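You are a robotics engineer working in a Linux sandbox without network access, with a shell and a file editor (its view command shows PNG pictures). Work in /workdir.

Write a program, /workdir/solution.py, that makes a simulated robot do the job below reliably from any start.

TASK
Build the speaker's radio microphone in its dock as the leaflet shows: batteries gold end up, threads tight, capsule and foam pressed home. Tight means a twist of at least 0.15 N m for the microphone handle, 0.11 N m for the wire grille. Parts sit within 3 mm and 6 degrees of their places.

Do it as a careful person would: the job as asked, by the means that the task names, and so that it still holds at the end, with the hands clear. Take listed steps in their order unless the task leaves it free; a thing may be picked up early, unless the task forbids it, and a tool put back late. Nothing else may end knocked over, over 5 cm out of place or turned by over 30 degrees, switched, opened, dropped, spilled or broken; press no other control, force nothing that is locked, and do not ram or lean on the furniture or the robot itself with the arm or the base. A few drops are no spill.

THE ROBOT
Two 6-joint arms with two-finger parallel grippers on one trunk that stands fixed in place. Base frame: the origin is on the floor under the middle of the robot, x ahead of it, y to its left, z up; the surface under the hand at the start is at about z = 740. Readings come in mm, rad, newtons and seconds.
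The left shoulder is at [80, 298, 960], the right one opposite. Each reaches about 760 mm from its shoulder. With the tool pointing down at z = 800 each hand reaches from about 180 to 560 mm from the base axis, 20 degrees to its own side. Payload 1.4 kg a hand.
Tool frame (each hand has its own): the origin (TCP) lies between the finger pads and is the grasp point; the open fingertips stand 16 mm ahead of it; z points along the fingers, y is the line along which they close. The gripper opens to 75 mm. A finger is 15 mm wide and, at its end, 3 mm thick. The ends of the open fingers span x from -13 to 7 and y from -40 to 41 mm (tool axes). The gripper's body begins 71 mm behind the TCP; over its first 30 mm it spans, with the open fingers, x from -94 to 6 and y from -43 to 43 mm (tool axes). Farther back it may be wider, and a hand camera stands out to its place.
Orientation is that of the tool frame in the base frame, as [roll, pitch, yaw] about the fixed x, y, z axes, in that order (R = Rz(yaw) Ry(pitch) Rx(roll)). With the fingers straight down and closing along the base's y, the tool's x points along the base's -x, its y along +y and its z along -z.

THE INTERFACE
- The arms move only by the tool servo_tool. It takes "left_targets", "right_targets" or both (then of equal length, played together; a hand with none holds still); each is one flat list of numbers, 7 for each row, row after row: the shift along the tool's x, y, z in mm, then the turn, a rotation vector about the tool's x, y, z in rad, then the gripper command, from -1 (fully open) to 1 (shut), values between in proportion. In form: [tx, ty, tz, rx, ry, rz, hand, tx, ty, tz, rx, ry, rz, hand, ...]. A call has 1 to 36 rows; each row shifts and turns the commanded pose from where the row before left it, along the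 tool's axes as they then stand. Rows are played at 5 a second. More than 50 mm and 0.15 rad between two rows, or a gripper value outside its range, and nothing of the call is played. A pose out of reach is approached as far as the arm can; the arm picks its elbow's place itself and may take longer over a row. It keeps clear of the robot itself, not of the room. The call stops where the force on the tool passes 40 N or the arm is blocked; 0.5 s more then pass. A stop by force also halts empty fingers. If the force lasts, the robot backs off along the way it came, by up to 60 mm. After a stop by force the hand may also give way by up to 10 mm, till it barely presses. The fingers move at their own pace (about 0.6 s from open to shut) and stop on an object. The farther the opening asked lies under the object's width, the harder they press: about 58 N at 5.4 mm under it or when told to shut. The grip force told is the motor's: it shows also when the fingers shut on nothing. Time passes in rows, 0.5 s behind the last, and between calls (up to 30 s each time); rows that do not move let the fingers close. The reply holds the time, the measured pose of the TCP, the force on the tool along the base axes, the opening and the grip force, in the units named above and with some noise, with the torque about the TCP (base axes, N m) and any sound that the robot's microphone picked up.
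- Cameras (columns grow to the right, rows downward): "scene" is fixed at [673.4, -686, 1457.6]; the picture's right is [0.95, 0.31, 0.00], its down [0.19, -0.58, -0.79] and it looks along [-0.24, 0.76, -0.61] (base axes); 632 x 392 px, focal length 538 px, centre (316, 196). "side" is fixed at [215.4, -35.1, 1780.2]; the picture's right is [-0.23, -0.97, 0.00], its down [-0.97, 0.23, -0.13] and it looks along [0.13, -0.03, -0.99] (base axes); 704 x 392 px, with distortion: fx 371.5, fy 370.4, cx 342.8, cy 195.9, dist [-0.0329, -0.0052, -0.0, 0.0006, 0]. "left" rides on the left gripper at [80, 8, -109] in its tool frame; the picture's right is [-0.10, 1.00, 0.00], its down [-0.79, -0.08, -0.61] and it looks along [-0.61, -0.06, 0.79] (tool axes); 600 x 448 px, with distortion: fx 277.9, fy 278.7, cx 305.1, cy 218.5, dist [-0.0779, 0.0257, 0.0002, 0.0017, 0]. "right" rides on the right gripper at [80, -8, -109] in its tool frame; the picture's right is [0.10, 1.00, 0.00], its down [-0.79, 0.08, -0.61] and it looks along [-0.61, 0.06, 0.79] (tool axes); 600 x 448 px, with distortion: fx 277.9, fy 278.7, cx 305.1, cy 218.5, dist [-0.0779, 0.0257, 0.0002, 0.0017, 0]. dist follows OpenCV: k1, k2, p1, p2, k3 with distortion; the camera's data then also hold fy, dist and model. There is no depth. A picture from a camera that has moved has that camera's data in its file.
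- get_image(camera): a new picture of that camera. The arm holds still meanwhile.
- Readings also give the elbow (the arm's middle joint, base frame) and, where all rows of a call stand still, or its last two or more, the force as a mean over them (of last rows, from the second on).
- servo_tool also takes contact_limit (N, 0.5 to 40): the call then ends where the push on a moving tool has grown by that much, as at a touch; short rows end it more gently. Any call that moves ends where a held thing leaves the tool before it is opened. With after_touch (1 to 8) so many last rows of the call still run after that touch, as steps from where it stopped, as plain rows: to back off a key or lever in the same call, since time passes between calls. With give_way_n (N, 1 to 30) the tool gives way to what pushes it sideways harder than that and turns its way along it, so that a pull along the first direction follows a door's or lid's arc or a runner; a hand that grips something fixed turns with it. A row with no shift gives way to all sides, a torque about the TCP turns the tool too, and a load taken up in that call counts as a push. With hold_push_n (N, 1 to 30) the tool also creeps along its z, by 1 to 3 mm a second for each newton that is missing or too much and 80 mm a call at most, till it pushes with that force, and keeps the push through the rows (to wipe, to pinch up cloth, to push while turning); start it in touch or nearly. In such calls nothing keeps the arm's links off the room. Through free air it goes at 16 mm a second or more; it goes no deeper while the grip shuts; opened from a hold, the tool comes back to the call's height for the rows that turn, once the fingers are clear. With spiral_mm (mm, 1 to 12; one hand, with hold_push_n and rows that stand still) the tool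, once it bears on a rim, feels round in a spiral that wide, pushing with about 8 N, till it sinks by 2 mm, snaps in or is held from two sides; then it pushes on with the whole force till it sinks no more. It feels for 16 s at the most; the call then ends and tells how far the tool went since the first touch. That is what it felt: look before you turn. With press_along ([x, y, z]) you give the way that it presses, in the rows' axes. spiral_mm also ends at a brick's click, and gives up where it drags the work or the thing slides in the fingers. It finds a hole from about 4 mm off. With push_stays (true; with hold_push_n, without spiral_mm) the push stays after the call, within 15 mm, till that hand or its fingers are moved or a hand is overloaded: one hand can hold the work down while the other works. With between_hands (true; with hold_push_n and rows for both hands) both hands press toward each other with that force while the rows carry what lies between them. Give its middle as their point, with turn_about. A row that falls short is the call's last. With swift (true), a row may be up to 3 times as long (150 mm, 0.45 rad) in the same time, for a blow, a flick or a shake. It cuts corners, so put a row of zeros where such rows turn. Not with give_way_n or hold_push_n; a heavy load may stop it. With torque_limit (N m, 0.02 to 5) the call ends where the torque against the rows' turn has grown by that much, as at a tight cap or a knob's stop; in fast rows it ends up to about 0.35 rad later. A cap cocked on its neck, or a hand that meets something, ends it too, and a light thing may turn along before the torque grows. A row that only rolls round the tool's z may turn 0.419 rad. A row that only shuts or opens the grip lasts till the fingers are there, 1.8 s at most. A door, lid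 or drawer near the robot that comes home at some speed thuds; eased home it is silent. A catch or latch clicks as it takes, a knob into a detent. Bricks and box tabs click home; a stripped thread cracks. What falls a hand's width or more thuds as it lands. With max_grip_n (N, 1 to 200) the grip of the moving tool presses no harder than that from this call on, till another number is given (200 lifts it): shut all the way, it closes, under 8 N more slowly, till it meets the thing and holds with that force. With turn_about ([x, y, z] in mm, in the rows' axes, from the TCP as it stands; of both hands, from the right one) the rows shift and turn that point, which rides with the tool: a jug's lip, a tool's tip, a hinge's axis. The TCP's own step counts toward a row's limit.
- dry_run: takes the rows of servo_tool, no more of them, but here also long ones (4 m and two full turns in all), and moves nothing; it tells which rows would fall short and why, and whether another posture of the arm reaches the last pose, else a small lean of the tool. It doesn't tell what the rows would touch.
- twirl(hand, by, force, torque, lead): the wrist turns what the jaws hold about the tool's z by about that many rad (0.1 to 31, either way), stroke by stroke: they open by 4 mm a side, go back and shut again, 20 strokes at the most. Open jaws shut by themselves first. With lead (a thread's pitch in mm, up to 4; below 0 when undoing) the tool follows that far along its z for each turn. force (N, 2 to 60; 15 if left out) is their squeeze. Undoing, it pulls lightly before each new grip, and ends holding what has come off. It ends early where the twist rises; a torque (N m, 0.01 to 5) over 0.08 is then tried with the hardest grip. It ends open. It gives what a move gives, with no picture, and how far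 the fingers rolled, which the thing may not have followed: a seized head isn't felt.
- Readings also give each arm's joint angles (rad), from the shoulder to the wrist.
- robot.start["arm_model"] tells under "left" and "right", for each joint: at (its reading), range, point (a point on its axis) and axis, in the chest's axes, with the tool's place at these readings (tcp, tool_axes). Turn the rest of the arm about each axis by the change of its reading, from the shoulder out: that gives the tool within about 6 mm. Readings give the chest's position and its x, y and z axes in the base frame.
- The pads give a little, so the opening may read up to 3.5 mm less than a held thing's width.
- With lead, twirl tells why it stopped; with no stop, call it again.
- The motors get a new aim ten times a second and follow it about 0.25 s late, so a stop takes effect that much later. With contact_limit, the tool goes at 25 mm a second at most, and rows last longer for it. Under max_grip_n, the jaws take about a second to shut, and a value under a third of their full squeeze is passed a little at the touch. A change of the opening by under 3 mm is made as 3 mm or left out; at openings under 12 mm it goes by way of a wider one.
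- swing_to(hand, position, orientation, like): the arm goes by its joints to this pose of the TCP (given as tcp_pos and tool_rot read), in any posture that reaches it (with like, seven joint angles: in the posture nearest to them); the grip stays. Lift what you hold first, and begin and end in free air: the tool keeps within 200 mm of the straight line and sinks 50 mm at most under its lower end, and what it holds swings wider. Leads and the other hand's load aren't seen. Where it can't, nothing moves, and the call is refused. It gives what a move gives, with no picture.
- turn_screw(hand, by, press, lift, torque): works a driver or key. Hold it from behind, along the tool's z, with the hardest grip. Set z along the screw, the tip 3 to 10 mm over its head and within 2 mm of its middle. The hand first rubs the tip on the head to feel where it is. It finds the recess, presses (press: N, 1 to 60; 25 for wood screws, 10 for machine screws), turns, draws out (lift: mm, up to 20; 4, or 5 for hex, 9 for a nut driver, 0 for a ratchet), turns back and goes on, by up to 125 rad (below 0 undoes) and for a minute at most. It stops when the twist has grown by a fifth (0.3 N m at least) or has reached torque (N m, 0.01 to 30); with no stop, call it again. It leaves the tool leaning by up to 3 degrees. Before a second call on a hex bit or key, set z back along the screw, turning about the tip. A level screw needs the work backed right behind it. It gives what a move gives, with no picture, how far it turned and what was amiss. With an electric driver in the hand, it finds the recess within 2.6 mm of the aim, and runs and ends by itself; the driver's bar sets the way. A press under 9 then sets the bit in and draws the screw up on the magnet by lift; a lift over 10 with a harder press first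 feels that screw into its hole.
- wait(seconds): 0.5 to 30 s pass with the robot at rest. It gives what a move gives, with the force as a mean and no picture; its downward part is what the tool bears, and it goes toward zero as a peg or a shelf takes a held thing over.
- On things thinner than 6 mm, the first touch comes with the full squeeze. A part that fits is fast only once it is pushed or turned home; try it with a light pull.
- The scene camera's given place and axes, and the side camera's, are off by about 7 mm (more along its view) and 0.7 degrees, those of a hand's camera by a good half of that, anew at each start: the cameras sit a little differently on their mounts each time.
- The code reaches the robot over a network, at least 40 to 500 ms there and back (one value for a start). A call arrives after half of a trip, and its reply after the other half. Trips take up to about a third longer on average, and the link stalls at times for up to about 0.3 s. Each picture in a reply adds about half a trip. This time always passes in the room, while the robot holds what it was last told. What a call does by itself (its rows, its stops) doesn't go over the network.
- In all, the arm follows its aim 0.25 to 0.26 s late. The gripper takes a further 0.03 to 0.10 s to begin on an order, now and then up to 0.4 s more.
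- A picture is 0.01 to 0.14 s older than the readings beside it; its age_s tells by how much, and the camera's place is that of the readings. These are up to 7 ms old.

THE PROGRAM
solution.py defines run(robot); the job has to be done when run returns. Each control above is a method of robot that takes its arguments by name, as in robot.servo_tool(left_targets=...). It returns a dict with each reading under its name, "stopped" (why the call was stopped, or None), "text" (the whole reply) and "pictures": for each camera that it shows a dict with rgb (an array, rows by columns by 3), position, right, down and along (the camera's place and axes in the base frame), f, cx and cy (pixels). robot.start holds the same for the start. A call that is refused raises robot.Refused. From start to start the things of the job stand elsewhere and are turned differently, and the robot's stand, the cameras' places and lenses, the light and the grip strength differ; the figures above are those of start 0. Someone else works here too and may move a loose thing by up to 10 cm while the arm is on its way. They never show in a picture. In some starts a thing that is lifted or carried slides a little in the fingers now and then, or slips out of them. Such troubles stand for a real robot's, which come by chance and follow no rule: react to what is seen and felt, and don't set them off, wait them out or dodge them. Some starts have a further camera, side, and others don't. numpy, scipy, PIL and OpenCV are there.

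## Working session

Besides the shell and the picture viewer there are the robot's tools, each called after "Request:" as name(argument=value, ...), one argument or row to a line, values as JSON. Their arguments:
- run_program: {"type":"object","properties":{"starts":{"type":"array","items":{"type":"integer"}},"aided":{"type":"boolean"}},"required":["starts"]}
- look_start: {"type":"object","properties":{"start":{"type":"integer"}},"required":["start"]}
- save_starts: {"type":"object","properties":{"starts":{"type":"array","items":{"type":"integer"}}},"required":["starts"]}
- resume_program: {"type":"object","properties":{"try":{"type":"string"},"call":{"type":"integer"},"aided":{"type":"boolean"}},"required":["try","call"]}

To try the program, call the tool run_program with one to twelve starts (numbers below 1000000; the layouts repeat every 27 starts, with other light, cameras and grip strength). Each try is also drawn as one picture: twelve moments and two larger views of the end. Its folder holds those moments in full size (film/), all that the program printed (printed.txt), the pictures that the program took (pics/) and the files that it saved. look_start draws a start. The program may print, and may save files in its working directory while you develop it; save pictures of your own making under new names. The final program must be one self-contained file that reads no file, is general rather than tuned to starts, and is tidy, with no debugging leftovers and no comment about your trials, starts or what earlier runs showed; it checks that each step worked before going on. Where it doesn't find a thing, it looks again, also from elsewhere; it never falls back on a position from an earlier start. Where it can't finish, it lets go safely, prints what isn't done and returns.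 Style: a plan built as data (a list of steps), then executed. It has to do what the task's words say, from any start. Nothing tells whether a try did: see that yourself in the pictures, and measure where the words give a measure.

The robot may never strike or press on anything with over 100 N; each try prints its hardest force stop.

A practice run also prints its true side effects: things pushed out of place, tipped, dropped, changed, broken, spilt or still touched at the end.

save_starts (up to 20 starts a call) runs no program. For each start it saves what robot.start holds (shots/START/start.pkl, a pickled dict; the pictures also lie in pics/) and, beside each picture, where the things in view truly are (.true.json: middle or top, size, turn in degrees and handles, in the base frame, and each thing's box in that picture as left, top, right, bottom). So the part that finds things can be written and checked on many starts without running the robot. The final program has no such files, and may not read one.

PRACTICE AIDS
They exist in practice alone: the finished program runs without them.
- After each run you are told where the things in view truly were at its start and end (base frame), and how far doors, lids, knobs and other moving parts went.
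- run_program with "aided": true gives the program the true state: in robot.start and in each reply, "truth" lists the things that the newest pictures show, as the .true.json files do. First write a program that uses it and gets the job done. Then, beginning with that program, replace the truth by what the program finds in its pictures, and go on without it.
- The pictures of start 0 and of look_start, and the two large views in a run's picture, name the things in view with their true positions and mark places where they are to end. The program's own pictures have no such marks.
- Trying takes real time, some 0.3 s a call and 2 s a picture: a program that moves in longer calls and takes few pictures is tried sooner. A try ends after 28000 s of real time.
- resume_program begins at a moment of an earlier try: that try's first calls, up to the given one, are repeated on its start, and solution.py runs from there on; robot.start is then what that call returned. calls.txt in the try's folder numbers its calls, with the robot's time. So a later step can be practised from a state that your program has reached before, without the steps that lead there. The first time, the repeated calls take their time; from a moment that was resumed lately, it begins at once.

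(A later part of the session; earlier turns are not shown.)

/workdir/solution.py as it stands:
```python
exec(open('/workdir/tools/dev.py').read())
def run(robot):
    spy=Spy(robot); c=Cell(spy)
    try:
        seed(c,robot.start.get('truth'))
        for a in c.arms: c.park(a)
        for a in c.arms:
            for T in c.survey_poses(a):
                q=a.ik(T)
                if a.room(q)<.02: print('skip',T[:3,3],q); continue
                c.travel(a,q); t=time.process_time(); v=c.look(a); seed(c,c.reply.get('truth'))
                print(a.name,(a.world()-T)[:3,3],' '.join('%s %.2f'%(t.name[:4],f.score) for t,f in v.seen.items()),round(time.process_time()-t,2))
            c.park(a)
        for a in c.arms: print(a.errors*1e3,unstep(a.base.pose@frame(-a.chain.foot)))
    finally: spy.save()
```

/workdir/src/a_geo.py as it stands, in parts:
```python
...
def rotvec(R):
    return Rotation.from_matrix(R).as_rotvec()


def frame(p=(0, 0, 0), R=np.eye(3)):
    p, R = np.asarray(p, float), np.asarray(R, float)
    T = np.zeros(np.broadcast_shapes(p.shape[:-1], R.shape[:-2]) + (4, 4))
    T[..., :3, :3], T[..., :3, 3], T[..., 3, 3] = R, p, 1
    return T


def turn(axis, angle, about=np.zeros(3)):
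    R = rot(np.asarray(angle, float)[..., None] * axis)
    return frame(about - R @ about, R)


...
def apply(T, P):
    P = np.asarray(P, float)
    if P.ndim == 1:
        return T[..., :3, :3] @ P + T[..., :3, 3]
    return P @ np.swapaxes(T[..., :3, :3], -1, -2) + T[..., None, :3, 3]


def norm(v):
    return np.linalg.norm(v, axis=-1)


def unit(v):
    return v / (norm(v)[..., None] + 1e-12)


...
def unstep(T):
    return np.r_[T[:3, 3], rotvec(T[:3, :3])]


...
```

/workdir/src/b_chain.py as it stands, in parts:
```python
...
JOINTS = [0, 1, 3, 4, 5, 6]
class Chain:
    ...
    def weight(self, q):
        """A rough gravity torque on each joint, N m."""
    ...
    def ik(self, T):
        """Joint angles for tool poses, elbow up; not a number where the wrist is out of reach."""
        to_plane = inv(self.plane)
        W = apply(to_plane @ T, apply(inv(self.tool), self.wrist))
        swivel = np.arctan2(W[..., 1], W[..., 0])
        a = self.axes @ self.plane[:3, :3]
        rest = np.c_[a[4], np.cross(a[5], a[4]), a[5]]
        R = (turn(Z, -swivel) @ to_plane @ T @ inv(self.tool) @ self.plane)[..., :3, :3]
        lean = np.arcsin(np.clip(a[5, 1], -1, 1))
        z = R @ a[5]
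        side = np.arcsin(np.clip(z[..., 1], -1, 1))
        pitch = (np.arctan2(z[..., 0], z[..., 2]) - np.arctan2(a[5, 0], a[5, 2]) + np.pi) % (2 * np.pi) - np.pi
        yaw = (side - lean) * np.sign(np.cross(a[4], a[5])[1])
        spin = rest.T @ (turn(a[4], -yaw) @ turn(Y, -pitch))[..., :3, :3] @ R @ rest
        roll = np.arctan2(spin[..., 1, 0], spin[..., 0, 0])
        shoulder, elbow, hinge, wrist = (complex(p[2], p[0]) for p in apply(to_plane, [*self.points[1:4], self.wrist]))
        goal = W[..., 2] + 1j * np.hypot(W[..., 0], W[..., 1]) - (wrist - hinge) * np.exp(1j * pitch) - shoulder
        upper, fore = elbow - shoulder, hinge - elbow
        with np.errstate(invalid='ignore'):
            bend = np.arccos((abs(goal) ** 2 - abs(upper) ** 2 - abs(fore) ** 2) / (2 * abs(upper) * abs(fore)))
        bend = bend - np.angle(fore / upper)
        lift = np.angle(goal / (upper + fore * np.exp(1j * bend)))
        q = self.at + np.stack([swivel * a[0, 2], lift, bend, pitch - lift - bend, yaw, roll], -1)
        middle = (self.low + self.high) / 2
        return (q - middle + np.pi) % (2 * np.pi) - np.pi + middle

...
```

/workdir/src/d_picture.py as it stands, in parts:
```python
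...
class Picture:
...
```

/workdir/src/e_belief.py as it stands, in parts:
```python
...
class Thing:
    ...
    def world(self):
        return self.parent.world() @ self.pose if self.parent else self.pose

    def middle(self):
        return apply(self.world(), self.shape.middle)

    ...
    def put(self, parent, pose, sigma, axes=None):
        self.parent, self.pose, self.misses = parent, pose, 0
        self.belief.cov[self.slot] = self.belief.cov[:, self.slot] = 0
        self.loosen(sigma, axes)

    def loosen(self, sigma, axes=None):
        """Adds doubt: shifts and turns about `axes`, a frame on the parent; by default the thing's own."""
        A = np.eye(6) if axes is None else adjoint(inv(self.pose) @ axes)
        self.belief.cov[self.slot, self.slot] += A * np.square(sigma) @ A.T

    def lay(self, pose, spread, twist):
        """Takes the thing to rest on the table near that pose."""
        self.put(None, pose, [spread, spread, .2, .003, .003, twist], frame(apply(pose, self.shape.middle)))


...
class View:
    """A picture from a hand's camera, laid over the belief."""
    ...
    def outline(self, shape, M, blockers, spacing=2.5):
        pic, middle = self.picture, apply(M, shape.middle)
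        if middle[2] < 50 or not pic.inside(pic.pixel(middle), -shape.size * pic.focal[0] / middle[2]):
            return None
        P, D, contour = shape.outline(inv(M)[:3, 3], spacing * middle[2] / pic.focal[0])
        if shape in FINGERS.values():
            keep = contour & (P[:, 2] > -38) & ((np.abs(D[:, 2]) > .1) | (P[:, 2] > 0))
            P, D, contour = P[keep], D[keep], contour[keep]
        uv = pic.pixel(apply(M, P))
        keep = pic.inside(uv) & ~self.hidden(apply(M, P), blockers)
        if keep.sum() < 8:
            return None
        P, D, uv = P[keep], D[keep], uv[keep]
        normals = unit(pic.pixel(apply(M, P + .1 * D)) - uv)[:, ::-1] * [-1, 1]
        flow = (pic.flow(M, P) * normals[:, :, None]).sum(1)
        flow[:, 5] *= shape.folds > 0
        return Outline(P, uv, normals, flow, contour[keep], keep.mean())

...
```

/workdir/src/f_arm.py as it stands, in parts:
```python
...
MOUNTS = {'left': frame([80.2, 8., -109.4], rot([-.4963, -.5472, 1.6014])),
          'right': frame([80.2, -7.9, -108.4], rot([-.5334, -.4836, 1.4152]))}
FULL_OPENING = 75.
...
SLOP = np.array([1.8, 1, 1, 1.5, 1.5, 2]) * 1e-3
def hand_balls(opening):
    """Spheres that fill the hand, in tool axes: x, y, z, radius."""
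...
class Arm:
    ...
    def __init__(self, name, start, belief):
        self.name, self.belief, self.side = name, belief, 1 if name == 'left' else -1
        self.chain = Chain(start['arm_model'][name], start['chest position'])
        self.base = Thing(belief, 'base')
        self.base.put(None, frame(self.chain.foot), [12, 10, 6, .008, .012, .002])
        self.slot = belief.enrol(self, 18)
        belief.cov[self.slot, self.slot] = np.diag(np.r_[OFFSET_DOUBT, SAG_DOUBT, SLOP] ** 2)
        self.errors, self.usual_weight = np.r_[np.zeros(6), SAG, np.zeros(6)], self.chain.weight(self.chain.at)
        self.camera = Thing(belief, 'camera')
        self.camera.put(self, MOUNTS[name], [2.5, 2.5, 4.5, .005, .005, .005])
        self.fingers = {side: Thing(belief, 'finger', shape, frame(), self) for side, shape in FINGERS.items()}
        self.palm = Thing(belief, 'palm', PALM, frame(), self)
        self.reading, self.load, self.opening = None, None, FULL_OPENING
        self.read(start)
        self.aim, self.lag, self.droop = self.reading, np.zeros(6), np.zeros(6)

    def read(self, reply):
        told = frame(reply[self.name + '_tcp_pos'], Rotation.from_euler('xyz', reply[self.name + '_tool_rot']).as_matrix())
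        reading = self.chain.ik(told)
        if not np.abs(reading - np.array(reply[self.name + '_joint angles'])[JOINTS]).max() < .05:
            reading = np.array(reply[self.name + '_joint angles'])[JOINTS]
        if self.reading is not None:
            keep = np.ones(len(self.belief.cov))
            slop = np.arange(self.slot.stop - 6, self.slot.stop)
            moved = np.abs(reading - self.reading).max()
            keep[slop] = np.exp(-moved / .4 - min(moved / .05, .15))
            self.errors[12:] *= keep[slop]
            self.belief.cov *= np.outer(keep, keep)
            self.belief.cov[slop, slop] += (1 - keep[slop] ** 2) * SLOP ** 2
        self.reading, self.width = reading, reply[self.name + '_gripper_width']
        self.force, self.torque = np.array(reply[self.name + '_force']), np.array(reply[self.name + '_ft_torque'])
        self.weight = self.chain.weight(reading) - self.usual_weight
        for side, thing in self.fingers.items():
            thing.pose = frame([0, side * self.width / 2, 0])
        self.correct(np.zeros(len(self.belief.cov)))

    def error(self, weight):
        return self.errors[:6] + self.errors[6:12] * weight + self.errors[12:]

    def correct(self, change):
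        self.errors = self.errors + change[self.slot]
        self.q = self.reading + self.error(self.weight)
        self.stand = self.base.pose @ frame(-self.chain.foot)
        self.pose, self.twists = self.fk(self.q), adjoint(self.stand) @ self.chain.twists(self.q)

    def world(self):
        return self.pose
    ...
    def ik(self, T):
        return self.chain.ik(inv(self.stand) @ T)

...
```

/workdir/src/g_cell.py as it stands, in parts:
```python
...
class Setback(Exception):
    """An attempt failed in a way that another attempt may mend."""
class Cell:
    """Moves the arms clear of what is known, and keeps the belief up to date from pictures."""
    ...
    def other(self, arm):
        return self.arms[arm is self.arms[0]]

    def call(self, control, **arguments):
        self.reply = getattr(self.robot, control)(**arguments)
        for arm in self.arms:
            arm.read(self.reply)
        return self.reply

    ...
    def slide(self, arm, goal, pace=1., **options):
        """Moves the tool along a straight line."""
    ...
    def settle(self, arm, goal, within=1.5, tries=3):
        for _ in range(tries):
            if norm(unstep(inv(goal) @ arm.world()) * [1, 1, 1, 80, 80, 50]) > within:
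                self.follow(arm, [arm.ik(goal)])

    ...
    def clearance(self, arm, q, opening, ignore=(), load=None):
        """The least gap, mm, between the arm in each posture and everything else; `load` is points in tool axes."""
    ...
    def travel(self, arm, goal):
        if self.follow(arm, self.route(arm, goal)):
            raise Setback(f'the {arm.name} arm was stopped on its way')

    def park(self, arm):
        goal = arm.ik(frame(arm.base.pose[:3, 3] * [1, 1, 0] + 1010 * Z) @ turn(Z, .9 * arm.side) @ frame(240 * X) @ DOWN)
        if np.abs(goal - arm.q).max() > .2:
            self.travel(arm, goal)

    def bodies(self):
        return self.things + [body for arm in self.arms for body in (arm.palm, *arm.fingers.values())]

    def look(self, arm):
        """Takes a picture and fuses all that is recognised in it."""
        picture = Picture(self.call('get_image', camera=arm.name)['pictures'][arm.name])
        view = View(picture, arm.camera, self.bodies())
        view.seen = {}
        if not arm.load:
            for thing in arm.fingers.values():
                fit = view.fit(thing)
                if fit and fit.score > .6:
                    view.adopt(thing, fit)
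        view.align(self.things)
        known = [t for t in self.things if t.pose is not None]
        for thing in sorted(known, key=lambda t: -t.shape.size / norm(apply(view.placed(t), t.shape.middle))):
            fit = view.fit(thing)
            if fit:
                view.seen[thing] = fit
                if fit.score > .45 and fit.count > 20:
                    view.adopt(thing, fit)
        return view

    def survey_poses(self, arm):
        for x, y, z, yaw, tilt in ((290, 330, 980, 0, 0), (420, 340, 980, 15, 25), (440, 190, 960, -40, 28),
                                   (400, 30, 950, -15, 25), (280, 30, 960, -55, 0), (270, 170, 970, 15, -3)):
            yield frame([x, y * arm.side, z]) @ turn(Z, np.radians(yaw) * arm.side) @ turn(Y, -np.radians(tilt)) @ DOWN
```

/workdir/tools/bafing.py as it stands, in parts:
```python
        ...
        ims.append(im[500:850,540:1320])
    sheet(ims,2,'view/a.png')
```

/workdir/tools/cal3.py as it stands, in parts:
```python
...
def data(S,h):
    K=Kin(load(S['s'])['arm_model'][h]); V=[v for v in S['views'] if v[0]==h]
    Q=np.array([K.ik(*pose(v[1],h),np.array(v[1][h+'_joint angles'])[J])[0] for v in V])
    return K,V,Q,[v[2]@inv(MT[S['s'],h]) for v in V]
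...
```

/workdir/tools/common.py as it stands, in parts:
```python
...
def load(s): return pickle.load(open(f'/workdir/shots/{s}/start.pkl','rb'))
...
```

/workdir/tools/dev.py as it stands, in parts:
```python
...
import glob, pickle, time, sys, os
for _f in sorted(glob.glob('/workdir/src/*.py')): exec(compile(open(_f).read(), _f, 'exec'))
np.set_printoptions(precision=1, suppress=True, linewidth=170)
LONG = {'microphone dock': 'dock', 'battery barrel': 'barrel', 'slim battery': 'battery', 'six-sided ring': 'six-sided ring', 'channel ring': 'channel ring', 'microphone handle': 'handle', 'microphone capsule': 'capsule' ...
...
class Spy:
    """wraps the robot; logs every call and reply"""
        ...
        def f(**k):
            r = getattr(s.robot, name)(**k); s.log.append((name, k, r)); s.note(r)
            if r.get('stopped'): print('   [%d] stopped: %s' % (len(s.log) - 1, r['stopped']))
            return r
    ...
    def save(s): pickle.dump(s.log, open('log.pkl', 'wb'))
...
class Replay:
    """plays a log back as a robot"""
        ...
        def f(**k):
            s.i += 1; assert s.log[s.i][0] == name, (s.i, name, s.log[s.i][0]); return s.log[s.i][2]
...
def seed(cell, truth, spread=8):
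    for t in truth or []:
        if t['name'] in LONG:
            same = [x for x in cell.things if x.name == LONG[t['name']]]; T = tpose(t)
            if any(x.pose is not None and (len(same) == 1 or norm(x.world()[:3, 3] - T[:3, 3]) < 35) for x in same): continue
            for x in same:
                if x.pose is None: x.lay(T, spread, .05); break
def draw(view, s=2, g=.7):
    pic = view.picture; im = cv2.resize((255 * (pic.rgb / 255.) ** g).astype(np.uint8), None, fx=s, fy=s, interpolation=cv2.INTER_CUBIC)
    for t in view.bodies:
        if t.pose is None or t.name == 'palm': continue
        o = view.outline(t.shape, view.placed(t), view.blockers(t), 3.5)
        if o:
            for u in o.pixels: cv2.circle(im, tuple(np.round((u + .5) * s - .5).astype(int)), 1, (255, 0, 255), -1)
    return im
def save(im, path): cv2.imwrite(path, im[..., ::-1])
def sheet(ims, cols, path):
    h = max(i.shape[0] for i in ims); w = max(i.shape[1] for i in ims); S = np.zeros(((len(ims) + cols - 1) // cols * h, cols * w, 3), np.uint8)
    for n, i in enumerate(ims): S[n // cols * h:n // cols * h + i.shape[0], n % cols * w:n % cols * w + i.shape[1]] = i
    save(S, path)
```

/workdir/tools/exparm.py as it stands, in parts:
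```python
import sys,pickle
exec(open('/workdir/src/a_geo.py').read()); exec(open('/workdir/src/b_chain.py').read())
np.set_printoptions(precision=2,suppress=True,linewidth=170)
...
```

```bash
cd /workdir; cat > /tmp/a.py <<'E'
exec(open('/workdir/tools/dev.py').read())
np.set_printoptions(precision=2)
L=pickle.load(open('runs/009_start16/log.pkl','rb')); print(L[-1][2].keys(), L[-1][2]['text'][:300], {k:v for k,v in L[-1][2]['pictures']['left'].items() if k!='rgb'})
L=pickle.load(open('runs/006_start5/log.pkl','rb'))
def G(d): return frame(d['position'],rot(rotvec(np.array([d['right'],d['down'],d['along']]).T)))
def TT(r,h): return frame(r[h+'_tcp_pos'],Rotation.from_euler('xyz',r[h+'_tool_rot']).as_matrix())
for e in L[2:22]:
    h=e['cam']; print(unstep(G(e['pic'])@inv(MOUNTS[h]))[:3]-TT(e['r'],h)[:3,3], unstep(inv(TT(e['r'],h))@G(e['pic'])@inv(MOUNTS[h]))*[1,1,1,1e3,1e3,1e3],e['tag'])
for s in range(8):
    st=pickle.load(open(f'shots/{s}/start.pkl','rb')); h='left'; print(unstep(inv(TT(st,h))@G(st['pictures'][h])@inv(MOUNTS[h]))*[1,1,1,1e3,1e3,1e3])
E
python3 /tmp/a.py
```

```text
dict_keys(['stopped', 'text', 'taken', 'truth', 'pictures']) taken {'position': array([ 211.1,  334.3, 1090.1]), 'right': array([ 0.09,  1.  , -0.01]), 'down': array([ 0.79, -0.07,  0.61]), 'along': array([ 0.61, -0.06, -0.79]), 'f': 277.9, 'cx': 305.1, 'cy': 218.5, 'fy': 278.7, 'dist': array([-0.08,  0.03,  0.  ,  0.  ,  0.  ]), 'model': 'radial', 'age_s': 0.022}
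[-0.34 -1.38 -0.01] [ 0.4  -1.37  0.02 -0.21 -0.74  0.92] cell holder
[-0.6  -1.08 -0.01] [-0.96 -0.53  0.56 -0.48  0.86  0.03] microphone dock
[-0.33 -1.34  0.05] [ 0.09 -1.38 -0.04 -1.84 -0.44  0.43] cell holder
[-0.35 -1.51  0.46] [-1.09 -0.78 -0.89 -3.54 -0.96 -0.02] six-sided ring
[-0.48 -0.69 -1.14] [-0.6  -0.98  0.82  0.43  1.11  3.65] small
[-4.19  0.63 -4.61] [ 1.52 -4.66  3.89 11.62 16.05  6.83] small
[-0.55 -1.04  0.01] [-0.81 -0.73  0.45  0.64  1.4   0.77] battery barrel
[-0.36 -1.38  0.12] [-0.48 -1.33 -0.2  -1.42 -0.97  1.84] six-sided ring
[ 1.41 -2.09  2.47] [-3.07 -0.39 -1.71 -3.9  -8.39  1.05] microphone capsule
[-1.07 -1.85 -0.45] [-0.94 -1.21  1.57  3.29 -0.27  1.29] microphone dock
[-0.29 -1.04 -0.06] [-0.68 -0.37  0.76 -0.89  1.64 -0.28] small
[-1.01 -1.52 -0.26] [-0.83 -1.12  1.2   1.27  0.48  1.04] small
[-0.64 -0.95 -0.32] [-1.11 -0.43  0.03  0.64  1.61  0.73] battery barrel
[-0.39 -1.19  0.01] [-0.87 -0.86 -0.26 -1.89  0.54  1.93] battery barrel
[-0.4  -0.23  0.09] [-0.21 -0.42 -0.02  0.44  0.21 -0.89] battery barrel
[-0.38 -1.37 -0.28] [ 0.59 -1.3   0.29 -2.74 -0.33  1.44] cell holder
[-0.57 -0.88 -0.23] [ 0.69 -0.79  0.23 -0.41 -0.44 -0.1 ] small
[-0.31 -1.22 -0.03] [ 0.5  -1.15  0.02 -1.22 -1.87 -0.4 ] small
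[-0.38 -1.04 -0.07] [ 0.37 -1.04  0.06 -1.16  0.82 -0.25] battery barrel
[-0.46 -1.3   0.23] [-0.88 -0.94  0.55  0.75  1.7   1.09] battery barrel
[-1.1  -1.64  0.05 -1.2   0.28 -1.24]
[ 0.87  1.01  0.05 -0.27  1.04  1.29]
[ 0.77  0.83 -0.02  0.01 -0.78 -1.81]
[-1.71 -0.7   0.3  -0.38  0.98 -0.29]
[-0.72  0.54  0.07  0.01 -0.    1.02]
[ 0.26 -0.92  0.2  -1.75 -1.08 -0.72]
[ 1.22 -0.66 -0.25 -0.56 -0.52  0.87]
[-0.96  1.    0.11 -0.93  1.14  0.29]
```

```bash
cd /workdir; python3 - <<'E'
import re
s=open('src/f_arm.py').read()
a=s.index("    def read(self, reply):"); b=s.index("    def error(self")
s=s[:a]+'''    def read(self, reply):
        name = self.name
        self.width, self.force = reply[name + '_gripper_width'], np.array(reply[name + '_force'])
        self.told = frame(reply[name + '_tcp_pos'], Rotation.from_euler('xyz', reply[name + '_tool_rot']).as_matrix())
        for side, thing in self.fingers.items():
            thing.pose = frame([0, side * self.width / 2, 0])
        joints, finer = np.array(reply[name + '_joint angles'])[JOINTS], self.chain.ik(self.told)
        self.moved_to(finer if np.abs(finer - joints).max() < .01 else joints)

    def read_camera(self, data):
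        """The camera's place tells whether the arm has crept since the last reading."""
        axes = rot(rotvec(np.transpose([data['right'], data['down'], data['along']])))
        told = frame(data['position'], axes) @ inv(MOUNTS[self.name])
        self.camera_offsets.append((told - self.told)[:3, 3])
        told = frame(-np.median(self.camera_offsets, 0)) @ told
        if norm(unstep(inv(self.told) @ told) * [1, 1, 1, 150, 150, 150]) > 1:
            self.moved_to(self.reading + np.nan_to_num(self.chain.ik(told) - self.chain.ik(self.told)))

    def moved_to(self, reading):
        """The slop in the joints is drawn anew, the more so the farther they went."""
        keep, slop = np.ones(len(self.belief.cov)), np.arange(self.slot.stop - 6, self.slot.stop)
        moved = np.abs(reading - self.reading).max()
        keep[slop] = np.exp(-moved / .4 - min(moved / .05, .15))
        self.errors[12:] *= keep[slop]
        self.belief.cov *= np.outer(keep, keep)
        self.belief.cov[slop, slop] += (1 - keep[slop] ** 2) * SLOP ** 2
        self.reading, self.weight = reading, self.chain.weight(reading) - self.usual_weight
        self.correct(np.zeros(len(keep)))

'''+s[b:]
s=s.replace("""        self.reading, self.load, self.opening = None, None, FULL_OPENING
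        self.read(start)
""","""        self.reading, self.load, self.opening, self.camera_offsets = self.chain.at, None, FULL_OPENING, []
        self.read(start)
        self.read_camera(start['pictures'][name])
""")
open('src/f_arm.py','w').write(s)
s=open('src/g_cell.py').read()
s=s.replace("""        picture = Picture(self.call('get_image', camera=arm.name)['pictures'][arm.name])
        view = View(picture, arm.camera, self.bodies())
""","""        data = self.robot.get_image(camera=arm.name)['pictures'][arm.name]
        arm.read_camera(data)
        view = View(Picture(data), arm.camera, self.bodies())
""")
open('src/g_cell.py','w').write(s)
s=open('src/b_chain.py').read()
s=s.replace("""        bend = bend - np.angle(fore / upper)
        lift = np.angle(goal / (upper + fore * np.exp(1j * bend)))""","""        bend = bend - np.angle(fore / upper)
        lift = np.angle(goal * np.conj(upper + fore * np.exp(1j * bend)))""")
open('src/b_chain.py','w').write(s)
E
sed -i "s/seed(c,c.reply.get('truth'))/seed(c,spy.log[-1][2].get('truth'))/" solution.py
```

```text
(no output)
```

Request:
run_program(
  starts=[16],
  aided=true,
)

```text
start 16: the program ran to its end; ended at 44 s after 28 calls; force stops 0; side effects: none; picture: runs/010_start16/film.png
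truly, at the start (base frame, mm): microphone dock middle [402.0, -94.0, 755.0], turned -11.0 degrees; battery barrel middle [198.0, -29.0, 778.0], turned -150.0 degrees; slim battery middle [522.0, -6.0, 765.0], turned -92.0 degrees; slim battery middle [232.0, 73.0, 765.0], turned 179.0 degrees; six-sided ring middle [446.0, 54.0, 744.0], turned 48.0 degrees; channel ring middle [412.0, -331.0, 744.0], turned 156.0 degrees; microphone handle middle [440.0, 183.0, 760.0], turned -128.0 degrees; microphone capsule middle [501.0, -88.0, 751.0], turned -113.0 degrees; wire grille middle [266.0, -120.0, 766.0], turned -41.0 degrees; foam windscreen middle [495.0, -253.0, 763.0], turned 103.0 degrees; cell holder middle [298.0, 63.0, 753.0], turned -90.0 degrees; capsule holder middle [298.0, -222.0, 748.0], turned -90.0 degrees; pizza box inner wall middle [326.0, 318.0, 741.0], turned to 0.0 degrees (shut 90.0, open 0.0); pizza box wall top middle [326.0, 346.0, 741.0], turned to -0.0 degrees (shut 90.0, open 0.0); pizza box front wall middle [326.0, 374.0, 741.0], turned to -0.0 degrees (shut 90.0, open 0.0); pizza box left front ear middle [215.0, 374.0, 741.0], turned to -0.0 degrees (shut 90.0, open 0.0)
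truly, at the end (base frame, mm): microphone dock middle [402.0, -94.0, 755.0], turned -11.0 degrees; battery barrel middle [198.0, -29.0, 778.0], turned -150.0 degrees; slim battery middle [522.0, -6.0, 765.0], turned -92.0 degrees; slim battery middle [232.0, 73.0, 765.0], turned 179.0 degrees; six-sided ring middle [446.0, 54.0, 744.0], turned 48.0 degrees; channel ring middle [412.0, -331.0, 744.0], turned 156.0 degrees; microphone handle middle [440.0, 183.0, 760.0], turned -128.0 degrees; microphone capsule middle [501.0, -88.0, 751.0], turned -113.0 degrees; wire grille middle [266.0, -120.0, 766.0], turned -41.0 degrees; foam windscreen middle [495.0, -253.0, 763.0], turned 103.0 degrees; pizza box left side middle [215.0, 491.0, 741.0], turned to 0.0 degrees (shut 90.0, open 0.0); folded blue t-shirt middle [289.0, -587.0, 769.0], turned -89.0 degrees; folded blue t-shirt middle [285.0, -585.0, 749.0], turned -91.0 degrees; pizza box middle [326.0, 491.0, 741.0], turned 0.0 degrees; pizza box left back ear middle [215.0, 607.0, 741.0], turned to 0.0 degrees (shut 90.0, open 0.0); pizza box left front ear middle [215.0, 374.0, 741.0], turned to -0.0 degrees (shut 90.0, open 0.0)
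truly, parts that move: pizza box inner wall turns from 90 (shut) to 0 (open) degrees: 0 at the start, 0 to 0 on the way, 0 at the end; pizza box wall top turns from 90 (shut) to 0 (open) degrees: -0 at the start, -0 to -0 on the way, -0 at the end; pizza box front wall turns from 90 (shut) to 0 (open) degrees: -0 at the start, -0 to -0 on the way, -0 at the end; pizza box left front ear turns from 90 (shut) to 0 (open) degrees: -0 at the start, -0 to -0 on the way, -0 at the end; pizza box left side turns from 90 (shut) to 0 (open) degrees: 0 at the start, 0 to 0 on the way, 0 at the end; pizza box left back ear turns from 90 (shut) to 0 (open) degrees: 0 at the start, 0 to 0 on the way, 0 at the end; pizza box right front ear turns from 90 (shut) to 0 (open) degrees: -0 at the start, -0 to -0 on the way, -0 at the end
left [-0.2 -4.2  0.6] cell 0.52 hand 0.93 dock 0.74 batt 0.72 foam 0.94 six- 0.91 batt 0.81 caps 0.72 0.37
left [-1.5  0.8 -3.8] hand 0.79 0.08
left [ 3.8  3.7 -1.8] cell 0.82 hand 0.88 dock 0.76 six- 0.90 gril 0.36 foam 0.94 batt 0.86 caps 0.87 caps 0.43 chan 0.84 0.14
left [-1.7 -4.5 -2. ] dock 0.64 hand 0.69 foam 0.92 six- 0.86 caps 0.77 batt 0.87 caps 0.51 chan 0.81 0.11
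left [2.5 1.7 0.7] cell 0.55 hand 0.65 dock 0.69 barr 0.62 gril 0.62 batt 0.57 foam 0.93 caps 0.76 six- 0.86 batt 0.85 chan 0.71 0.14
left [ 0.3 -1.4  2.4] cell 0.47 hand 0.75 dock 0.68 barr 0.68 batt 0.58 gril 0.71 foam 0.90 caps 0.76 six- 0.85 batt 0.92 caps 0.62 0.09
right [ 2.7 -1.8  4.5] cell 0.68 dock 0.73 barr 0.62 caps 0.73 foam 0.88 hand 0.50 gril 0.63 chan 0.91 batt 0.90 six- 0.89 caps 0.28 0.47
right [-3.3  0.7 -3.3] foam 0.92 chan 0.98 caps 0.25 0.09
right [ 0.2 -0.7 -3.4] cell 0.72 dock 0.71 foam 0.93 hand 0.70 batt 0.91 six- 0.92 caps 0.28 0.11
right [ 1.9  0.8 -2.2] dock 0.87 hand 0.71 foam 0.86 six- 0.90 batt 0.92 caps 0.41 0.1
right [-1.1 -1.4 -0.8] cell 0.49 dock 0.73 barr 0.79 hand 0.80 gril 0.70 foam 0.65 batt 0.69 six- 0.91 batt 0.85 caps 0.36 0.13
right [-0.2 -0.1  3.1] cell 0.54 dock 0.69 barr 0.83 hand 0.63 gril 0.69 caps 0.68 foam 0.90 batt 0.65 six- 0.87 batt 0.97 0.12
[-4.3  3.9  3.2 40.1 -8.9 34.5  0.   0.3  1.   5.7 14.3  0.1  0.1  0.   0.   0.   0.  -0.1] [15.3  3.8 -1.3  0.  -0.   0. ]
[ -2.7  14.7  -3.9 -19.1  -2.2  -2.6   0.    0.6   0.5   5.6  10.1  -0.    0.1  -0.    0.    0.    0.   -0.1] [ 8.3  1.2  1.   0.  -0.  -0. ]
```

```bash
cd /workdir
cat >> tools/dev.py <<'E'
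def replay_views(path, seeding=True):
    """feeds a log's readings and pictures through the estimator (no grasps)"""
    R = Replay(path); c = Cell(R); seed(c, R.start.get('truth'))
    for i, (name, k, r) in enumerate(R.log[1:], 1):
        if name == 'get_image':
            if k['camera'] not in ('left', 'right'): continue
            R.i = i - 1; v = c.look(c.arms[k['camera'] == 'right']); yield c, v, r; seed(c, r.get('truth'))
        elif 'left_tcp_pos' in r:
            for a in c.arms: a.read(r)
E
cat > /tmp/a.py <<'E'
exec(open('/workdir/tools/dev.py').read())
ims=[draw(v)[:640] for c,v,r in replay_views('runs/010_start16/log.pkl')]
sheet([ims[i] for i in (4,6)],1,'view/a.png')
E
python3 /tmp/a.py
```

```text
(no output)
```

View /workdir/view/a.png

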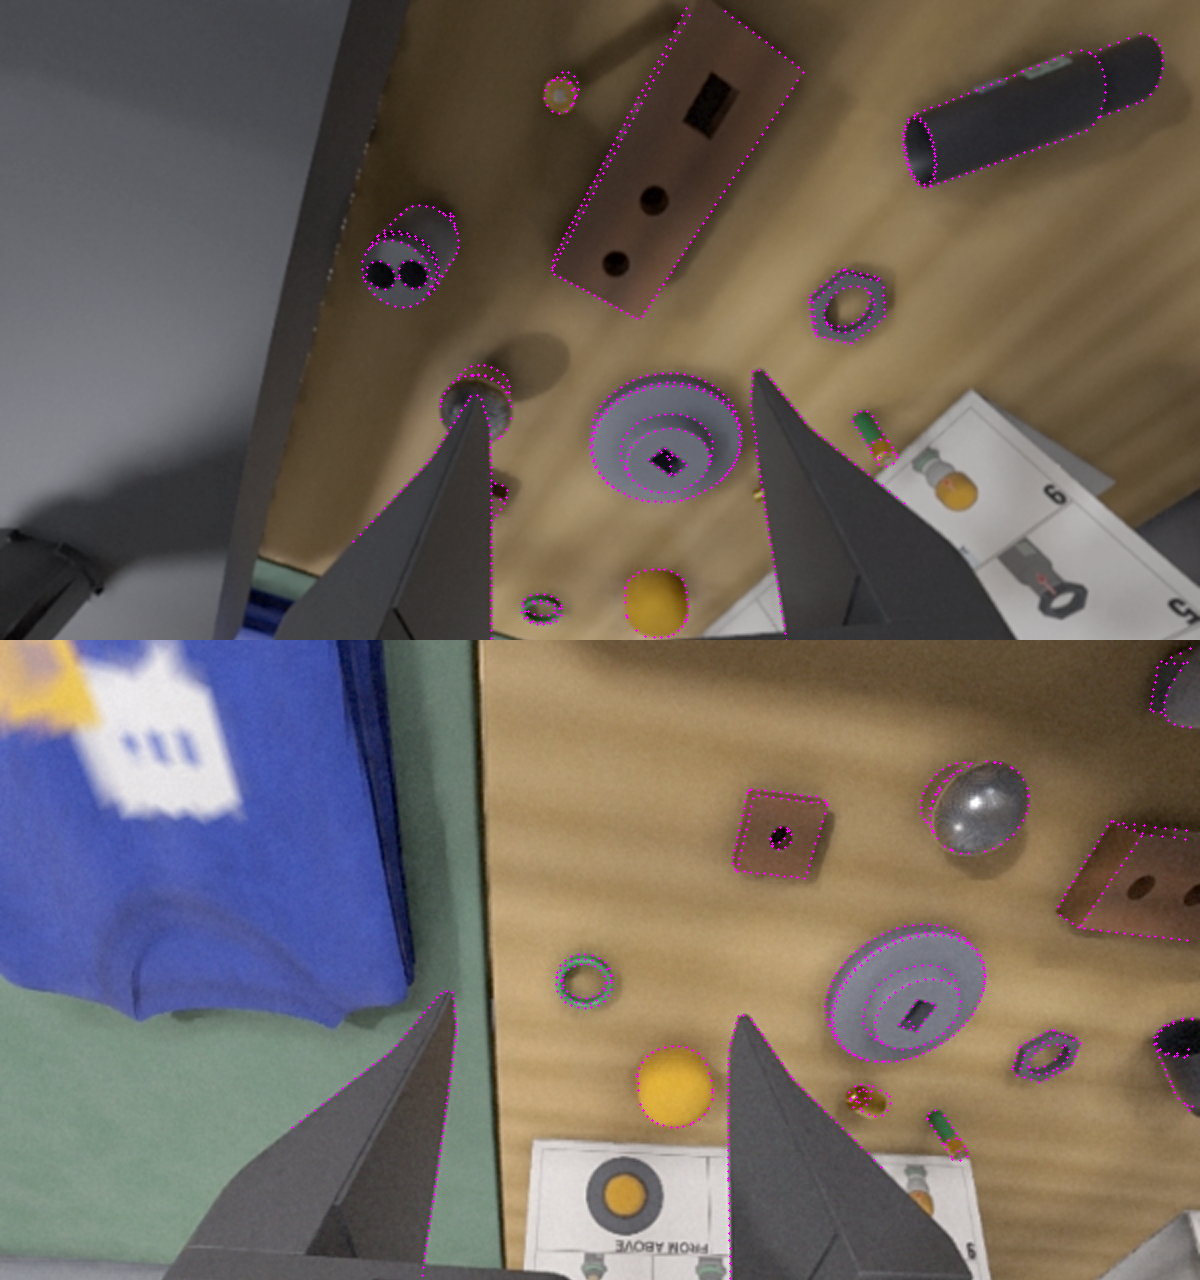

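```bash
cd /workdir; cat > src/i_handling.py <<'E'
# ---------------------------------------------------------------- picking and placing

Grip = namedtuple('Grip', 'width force heights')
GRIPS = {
    'dock': Grip(62, 58, [25]), 'barrel': Grip(36, 45, [52, 40]), 'battery': Grip(13.4, 25, [42, 26]),
    'handle': Grip(38, 58, [66, 42]), 'six-sided ring': Grip(44, 25, [5]), 'channel ring': Grip(39.7, 10, [5]),
    'capsule': Grip(22.4, 45, [20]), 'grille': Grip(47.4, 40, [28]), 'foam': Grip(58.5, 12, [22]),
}
SPINS = turn(Z, np.arange(24) * np.pi / 12)
PITCHES = np.radians([0, 7, -7, *range(15, 136, 15), *range(-15, -136, -15)])
PAD_SPOTS = [(0, 0), (0, 6), (0, 11), (2, 13), (-2, 13)]
HOP = 6.


def grasps(name):
    """Tool poses on a part, by spin and kind, with each kind's cost and its slant to the part's axis."""
    kinds = [(h, pitch, x, ahead) for h in GRIPS[name].heights for pitch in PITCHES for x, ahead in PAD_SPOTS]
    h, pitch, x, ahead = np.transpose(kinds)
    G = frame(h[:, None] * Z) @ turn(Y, pitch) @ DOWN @ frame(-np.c_[x, 0 * x, ahead])
    return SPINS[:, None] @ G, ahead / 12 + .1 * (h != h[0]), np.abs(pitch)


def opening_for(name):
    return min(GRIPS[name].width + 22, FULL_OPENING)


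def resting(shape, place, heading=0., slope=0.):
    """A pose on the table: the shape's middle over `place`, its axis leaning by `slope` toward `heading`."""
    R = turn(Z, heading) @ turn(Y, slope)
    return frame([*place[:2], TABLE - apply(R, shape.points - shape.middle)[:, 2].min()]) @ R @ frame(-shape.middle)


class Handler(Cell):
    """Picks parts up, and sets them down elsewhere where no single grasp serves."""

    def strain(self, arm, T, rise, opening):
        """A cost for working at each tool pose and `rise` above it; endless where that cannot be done."""
        balls = hand_balls(opening)
        lowest = (T[..., 2, :3] @ balls[:, :3].T - balls[:, 3] * np.where(balls[:, 3] > 4, 1.5, 1)).min(-1)
        fine = (lowest + T[..., 2, 3] > TABLE + .4) & (T[..., 2, 2] < .05)
        rise = np.broadcast_to(rise, fine.shape)[fine]
        room = np.minimum(arm.room(arm.ik(T[fine])), arm.room(arm.ik(frame(rise[:, None] * Z) @ T[fine])))
        cost = np.full(fine.shape, np.inf)
        cost[fine] = np.where(room > .03, 8 * np.maximum(.15 - room, 0) + 2 * (1 + T[fine][:, 2, 2]), np.inf)
        return cost

    def crowding(self, arm, T, rise, opening, own, load=None):
        """A cost for the nearness of other things on the way down to each tool pose."""
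        gap = np.full(len(T), np.inf)
        for share in (0, .5, 1):
            q = np.nan_to_num(arm.ik(frame(share * np.reshape(rise, (-1, 1)) * Z) @ T))
            gap = np.minimum(gap, self.clearance(arm, q, opening, own, load))
        return np.where(gap > 3, np.maximum(14 - gap, 0) / 5, np.inf)

    def headroom(self, thing, W, T):
        """How far the hand must rise for its fingertips to clear the thing."""
        top = apply(W, thing.shape.skin)[..., 2].max(-1)
        return np.maximum(top - apply(T, [[-6, 0, 15], [7, 0, 15]])[..., 2].min(-1) + 14, 40)

    def free_spots(self, thing, room):
        """Places on the table among the things, with the gap that a thing's middle would have there."""
        xs, ys = (np.arange(self.low[i] + room, self.high[i] - room, 15) for i in (0, 1))
        P = np.stack(np.meshgrid(xs, ys, [TABLE + 5]), -1).reshape(-1, 3)
        gaps = [norm((P - t.middle())[:, :2]) - t.shape.radius - 25 * (t.name == 'dock') if t.world()[2, 2] > .9 and t.name in PARTS
                else t.shape.gap(apply(inv(t.world()), P))
                for t in self.things if t.pose is not None and t is not thing and not t.parent]
        return P, np.min(gaps, 0)

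    def way_stations(self, thing):
        """Poses in which a part may be set down to be taken anew: upright, or lying at any heading."""
        P, gap = self.free_spots(thing, 25)
        gap = gap - max(thing.shape.size, 30)
        reach = np.sort([norm((P - arm.base.pose[:3, 3])[:, :2]) for arm in self.arms], 0)
        cost = np.maximum(45 - gap, 0) / 12 + np.maximum(reach[1] - 430, 0) / 120 + np.abs(reach[0] - 380) / 150
        cost[gap < 8] = np.inf
        stations = []
        for rank in range(8):
            i = cost.argmin()
            if np.isfinite(cost[i]):
                extra = max(45 - gap[i], 0) / 12
                stations.append((resting(thing.shape, P[i]), extra))
                if rank < 3 and self.may_lie(thing):
                    stations += [(resting(thing.shape, P[i], heading, np.pi / 2), extra)
                                 for heading in np.arange(8) * np.pi / 4]
                cost[norm(P - P[i]) < 70] = np.inf
        return stations

    def may_lie(self, thing):
        return thing.name in ('barrel', 'battery', 'handle', 'capsule', 'foam', 'grille') and thing.world()[2, 2] < .9

    def choose(self, thing, goal, rise, own, most_slant):
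        """The arm and grasp that bring a part to its goal in the fewest hops, and its next stop if it needs one."""
        G, grasp_cost, slant = grasps(thing.name)
        opening, W, folds = opening_for(thing.name), thing.world(), thing.shape.folds
        if folds == 6:
            G = G.copy()
            grasp_cost = np.where(np.arange(24)[:, None] % 4 == 2, grasp_cost, np.inf)
        keyed = thing.name == 'barrel'

        def strains(pose, least_rise):
            T = pose @ G
            lift = np.maximum(self.headroom(thing, pose, T), least_rise)
            return np.array([self.strain(arm, T, lift, opening) for arm in self.arms]), lift

        now, lift = strains(W, 0)
        now = now + grasp_cost
        end, end_lift = strains(goal, rise)
        end = end + np.where(slant <= most_slant, 30 * slant ** 2, np.inf)
        for a, arm in enumerate(self.arms):
            i = np.isfinite(end[a])
            if i.any():
                end[a][i] += self.crowding(arm, (goal @ G)[i], end_lift[i], GRIPS[thing.name].width + 8, own + [thing])
        free_end = end.min(1, keepdims=True)
        targets = [(None, np.tile(np.minimum(end[:, :12], end[:, 12:]), (1, 2, 1)) if keyed else free_end)]
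        if not (now + targets[0][1]).min() < HOP:
            stations = self.way_stations(thing)
            at = [strains(pose, 0)[0].min(1, keepdims=True) + extra for pose, extra in stations]
            onward, base = free_end, np.min(grasp_cost * np.ones((24, 1)), 0)
            for _ in range(2):
                rest = [(cost + base + onward).min() + HOP for cost in at]
                onward = np.min([free_end] + [cost + r for cost, r in zip(at, rest)], 0)
            targets += [(pose, cost + r) for (pose, _), cost, r in zip(stations, at, rest)]
        costs = np.array([np.broadcast_to(cost, now.shape) for _, cost in targets])
        total = (now + costs.min(0)).ravel()
        order, best, best_cost = np.argsort(total), None, np.inf
        for first in range(0, len(order), 150):
            batch = order[first:first + 150]
            batch = batch[total[batch] < best_cost]
            for a, arm in enumerate(self.arms):
                i = batch[batch // G[..., 0, 0].size == a]
                if len(i):
                    _, spin, kind = np.unravel_index(i, now.shape)
                    cost = total[i] + self.crowding(arm, W @ G[spin, kind], lift[spin, kind], opening, [thing])
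                    k = cost.argmin()
                    if cost[k] < best_cost:
                        stop = targets[costs[:, a, spin[k], kind[k]].argmin()][0]
                        best, best_cost = (arm, G[spin[k], kind[k]], stop), cost[k]
        if best is None:
            raise Setback(f'no hand can take the {thing.name}')
        return best

    def pick(self, arm, thing, grasp):
        grip = GRIPS[thing.name]
        self.park(self.other(arm))
        arm.opening = opening_for(thing.name)
        planned = thing.world() @ grasp
        lift = frame(self.headroom(thing, thing.world(), planned) * Z)
        self.travel(arm, arm.ik(lift @ planned))
        thing.loosen([2, 2, .1, 0, 0, .03], frame(thing.middle()))
        self.look(arm)
        goal = thing.world() @ grasp
        self.settle(arm, lift @ goal, 4, 1)
        self.slide(arm, goal, .5)
        self.settle(arm, goal, 2.2)
        self.grip(arm, 0, max_grip_n=grip.force)
        held = inv(arm.world()) @ thing.world()
        axis = held[:3, 2]
        held = turn(np.cross(axis, unit(axis * [1, 0, 1])), 1., apply(held, thing.shape.middle)) @ held
        held[1, 3] = 0
        thing.put(arm, held, [1.5, .3, 1.5, .01, .05, .03], frame())
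        arm.load = thing
        self.slide(arm, lift @ goal, .5)
        return self.look(arm)

    def carry(self, arm, poses, rise, own):
        """Brings the held part over the best of those poses, and returns that pose."""
        thing = arm.load
        T = poses @ inv(thing.pose)
        rise = np.maximum(self.headroom(thing, poses, T), rise)
        cost = self.strain(arm, T, rise, arm.width)
        fine = np.isfinite(cost)
        if fine.any():
            cost[fine] += self.crowding(arm, T[fine], rise[fine], arm.width + 8, own)
            cost[fine] += .3 * np.abs(arm.ik(T[fine])[:, 5])
        i = cost.argmin()
        if not np.isfinite(cost[i]):
            raise Setback(f'the {thing.name} cannot be put there as it is held')
        self.travel(arm, arm.ik(frame(rise[i] * Z) @ T[i]))
        return poses[i]

    def let_go(self, arm, room=16):
        thing = arm.load
        self.grip(arm, arm.width + room)
        arm.load = None
        rise = self.headroom(thing, thing.world(), arm.world())
        return frame(rise * Z) @ arm.world()

    def set_down(self, arm, pose):
        thing = arm.load
        pose = self.carry(arm, pose @ SPINS, 40, [])
        self.look(arm)
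        goal = pose @ inv(thing.pose)
        self.slide(arm, frame(8 * Z) @ goal, .5)
        self.slide(arm, frame(-2.5 * Z) @ goal, .15)
        above = self.let_go(arm)
        thing.lay(pose, 3, .06)
        self.slide(arm, above, .5)
        return self.look(arm)

    def fetch(self, thing, goal, rise, own, most_slant=.3):
        """Gets a part into a hand that can take it to its goal."""
        for _ in range(5):
            arm, grasp, stop = self.choose(thing, goal, rise, own, most_slant)
            self.pick(arm, thing, grasp)
            if stop is None:
                return arm
            self.set_down(arm, stop)
        raise Setback(f'the {thing.name} does not come into a fit grasp')

    def measure_field(self):
        P = np.vstack([apply(t.world(), t.shape.skin) if t.world()[2, 2] > .9 else t.middle()
                       for t in self.things if t.pose is not None])
        self.low, self.high = P[:, :2].min(0), P[:, :2].max(0)

    def site(self, dock):
        """A free place where one arm reaches the microphone's top from straight above."""
        P, gap = self.free_spots(dock, 50)
        reach = np.min([norm((P - arm.base.pose[:3, 3])[:, :2]) for arm in self.arms], 0)
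        parts = np.array([t.middle() for t in self.things if t.name in PARTS and t.pose is not None])
        cost = (np.maximum(reach - 320, 0) + np.maximum(270 - reach, 0)) / 20 + np.maximum(100 - gap, 0) / 12
        cost += np.maximum(290 - P[:, 0], 0) / 15 + norm(P[:, None] - parts).mean(1) / 100
        return frame([*P[np.where(gap > 64, cost, np.inf).argmin(), :2], TABLE])
E
sed -i "s/        if shape in FINGERS.values():/        if shape.height < 16 and shape.folds == 1:/" src/e_belief.py
python3 - <<'E'
s=open('/workdir/tools/dev.py').read()
s=s.replace("""for _f in sorted(glob.glob('/workdir/src/*.py')): exec(compile(open(_f).read(), _f, 'exec'))
""","""import types
if 'mic' not in sys.modules:
    sys.modules['mic'] = types.ModuleType('mic')
    for _f in sorted(glob.glob('/workdir/src/*.py')): exec(compile(open(_f).read(), _f, 'exec'), sys.modules['mic'].__dict__)
from mic import *
import mic
""")
s+='''
def checkpoint(c, spy, tag):
    r, c.robot, rep, c.reply = c.robot, None, c.reply, None
    pickle.dump(c, open(f'cp_{tag}.pkl', 'wb')); c.robot, c.reply = r, rep
    print(f'== checkpoint {tag} at call {len(spy.log) - 1}')
def restore(path, spy):
    c = pickle.load(open(path, 'rb')); c.robot = spy
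    for t in c.things: t.shape = SHAPES[t.name]
    return c
def aided_survey(c, spy):
    seed(c, spy.start.get('truth'))
    for a in c.arms: c.park(a)
    for a in c.arms:
        for T in c.survey_poses(a):
            q = a.ik(T)
            if a.room(q) > .02: c.travel(a, q); c.look(a); seed(c, spy.log[-1][2].get('truth'))
        c.park(a)
    c.measure_field()
def part(c, n, i=0): return [t for t in c.things if t.name == n][i]
def tell(c, spy, *things):
    for t in things:
        if t.name not in spy.T: continue
        W = t.world(); x = min(spy.T[t.name], key=lambda x: norm(x['centre'] - t.middle()))
        print('    %s est %s tilt %.1f yaw %.0f | true %s tilt %s yaw %s z %s' % (t.name, t.middle(), np.degrees(np.arccos(min(1, W[2, 2]))), np.degrees(np.arctan2(W[1, 0], W[0, 0])), x['centre'], x['tilt'], x['yaw'], x['foot_top_z']))
def scores(v): return ' '.join('%s %.2f' % (t.name[:7], f.score) for t, f in v.seen.items())
'''
open('/workdir/tools/dev.py','w').write(s)
E
cat > solution.py <<'E'
exec(open('/workdir/tools/dev.py').read())
def run(robot):
    sys.stdout=open('out.txt','w',buffering=1)
    spy=Spy(robot); c=Handler(spy)
    try:
        aided_survey(c,spy); checkpoint(c,spy,'survey')
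        dock,barrel=part(c,'dock'),part(c,'barrel')
        site=c.site(dock); print('site',site[:3,3],c.low,c.high)
        t=time.process_time(); a=c.fetch(dock,site,40,[],.9); print(a.name,a.width,time.process_time()-t); tell(c,spy,dock)
        spy.wait(seconds=1); print(spy.log[-1][2]['text'])
        v=c.set_down(a,site); print(scores(v)); tell(c,spy,dock); checkpoint(c,spy,'dock')
        seat=dock.world()@frame(8*Z)
        a=c.fetch(barrel,seat,40,[dock]); print(a.name,a.width); tell(c,spy,barrel)
        pose=c.carry(a,seat@SPINS[::12],40,[dock]); v=c.look(a); print(scores(v)); tell(c,spy,barrel,dock); save(draw(v),'v1.png')
        k=inv(seat)@pose; 
        def at(h): return dock.world()@frame((8+h)*Z)@k@inv(barrel.pose)
        c.slide(a,at(27),.3); c.settle(a,at(27),1.2); v=c.look(a); print(scores(v)); tell(c,spy,barrel,dock); save(draw(v),'v2.png')
        checkpoint(c,spy,'barrel_over')
        for h in (22,18,14,10,5,0,-5,-10):
            c.slide(a,at(h),.1,free=False); print(h,unstep(inv(at(0))@a.world())*[1,1,1,57,57,57],a.force,spy.extra())
        v=c.look(a); print(scores(v)); tell(c,spy,barrel,dock); save(draw(v),'v3.png')
    finally: spy.save()
E
```

```text
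(no output)
```

Request:
run_program(
  starts=[0],
  aided=true,
)

```text
start 0: the program crashed; ended at 72 s after 46 calls; force stops 0; side effects: none; picture: runs/011_start0/film.png
truly, at the start (base frame, mm): microphone dock middle [540.0, 181.0, 755.0], turned -76.0 degrees; battery barrel middle [540.0, 29.0, 778.0], turned 96.0 degrees; slim battery middle [343.0, -102.0, 765.0], turned -70.0 degrees; slim battery middle [450.0, 1.0, 765.0], turned -135.0 degrees; six-sided ring middle [479.0, 61.0, 744.0], turned -8.0 degrees; channel ring middle [532.0, -68.0, 744.0], turned -72.0 degrees; microphone handle middle [303.0, 207.0, 760.0], turned -19.0 degrees; microphone capsule middle [517.0, -128.0, 751.0], turned -98.0 degrees; wire grille middle [310.0, 60.0, 766.0], turned -78.0 degrees; foam windscreen middle [322.0, -190.0, 763.0], turned -180.0 degrees; folded blue t-shirt middle [389.0, -437.0, 769.0], turned -89.0 degrees; folded blue t-shirt middle [385.0, -435.0, 749.0], turned -91.0 degrees; cell holder middle [398.0, 213.0, 753.0], turned -90.0 degrees; pizza box inner wall middle [426.0, 468.0, 741.0], turned to 0.0 degrees (shut 90.0, open 0.0); pizza box wall top middle [426.0, 496.0, 741.0], turned to -0.0 degrees (shut 90.0, open 0.0); pizza box left front ear middle [315.0, 524.0, 741.0], turned to -0.0 degrees (shut 90.0, open 0.0)
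truly, at the end (base frame, mm): microphone dock middle [421.0, -164.0, 755.0], turned -179.0 degrees; battery barrel middle [540.0, 29.0, 778.0], turned 96.0 degrees; slim battery middle [343.0, -102.0, 765.0], turned -70.0 degrees; slim battery middle [450.0, 1.0, 765.0], turned -135.0 degrees; six-sided ring middle [479.0, 61.0, 744.0], turned -8.0 degrees; channel ring middle [532.0, -68.0, 744.0], turned -72.0 degrees; microphone handle middle [303.0, 207.0, 760.0], turned -19.0 degrees; microphone capsule middle [517.0, -128.0, 751.0], turned -98.0 degrees; wire grille middle [310.0, 60.0, 766.0], turned -78.0 degrees; foam windscreen middle [322.0, -190.0, 763.0], turned -180.0 degrees; capsule holder middle [395.0, -74.0, 748.0], turned -91.0 degrees; folded blue t-shirt middle [389.0, -437.0, 769.0], turned -89.0 degrees; folded blue t-shirt middle [385.0, -435.0, 749.0], turned -91.0 degrees; leaflet middle [786.0, 9.0, 873.0], turned -90.0 degrees; cell holder middle [398.0, 213.0, 753.0], turned -90.0 degrees
truly, parts that move: pizza box inner wall turns from 90 (shut) to 0 (open) degrees: 0 at the start, 0 to 0 on the way, 0 at the end; pizza box wall top turns from 90 (shut) to 0 (open) degrees: -0 at the start, -0 to -0 on the way, -0 at the end; pizza box left front ear turns from 90 (shut) to 0 (open) degrees: -0 at the start, -0 to -0 on the way, -0 at the end; pizza box left side turns from 90 (shut) to 0 (open) degrees: 0 at the start, 0 to 0 on the way, 0 at the end; pizza box front wall turns from 90 (shut) to 0 (open) degrees: -0 at the start, -0 to -0 on the way, -0 at the end
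Traceback (most recent call last):
  File "solution.py", line 13, in run
    a=c.fetch(barrel,seat,40,[dock]); print(a.name,a.width); tell(c,spy,barrel)
  File "/workdir/src/i_handling.py", line 203, in fetch
    arm, grasp, stop = self.choose(thing, goal, rise, own, most_slant)
                       ~~~~~~~~~~~^^^^^^^^^^^^^^^^^^^^^^^^^^^^^^^^^^^^
  File "/workdir/src/i_handling.py", line 139, in choose
    raise Setback(f'no hand can take the {thing.name}')
mic.Setback: no hand can take the barrel
```

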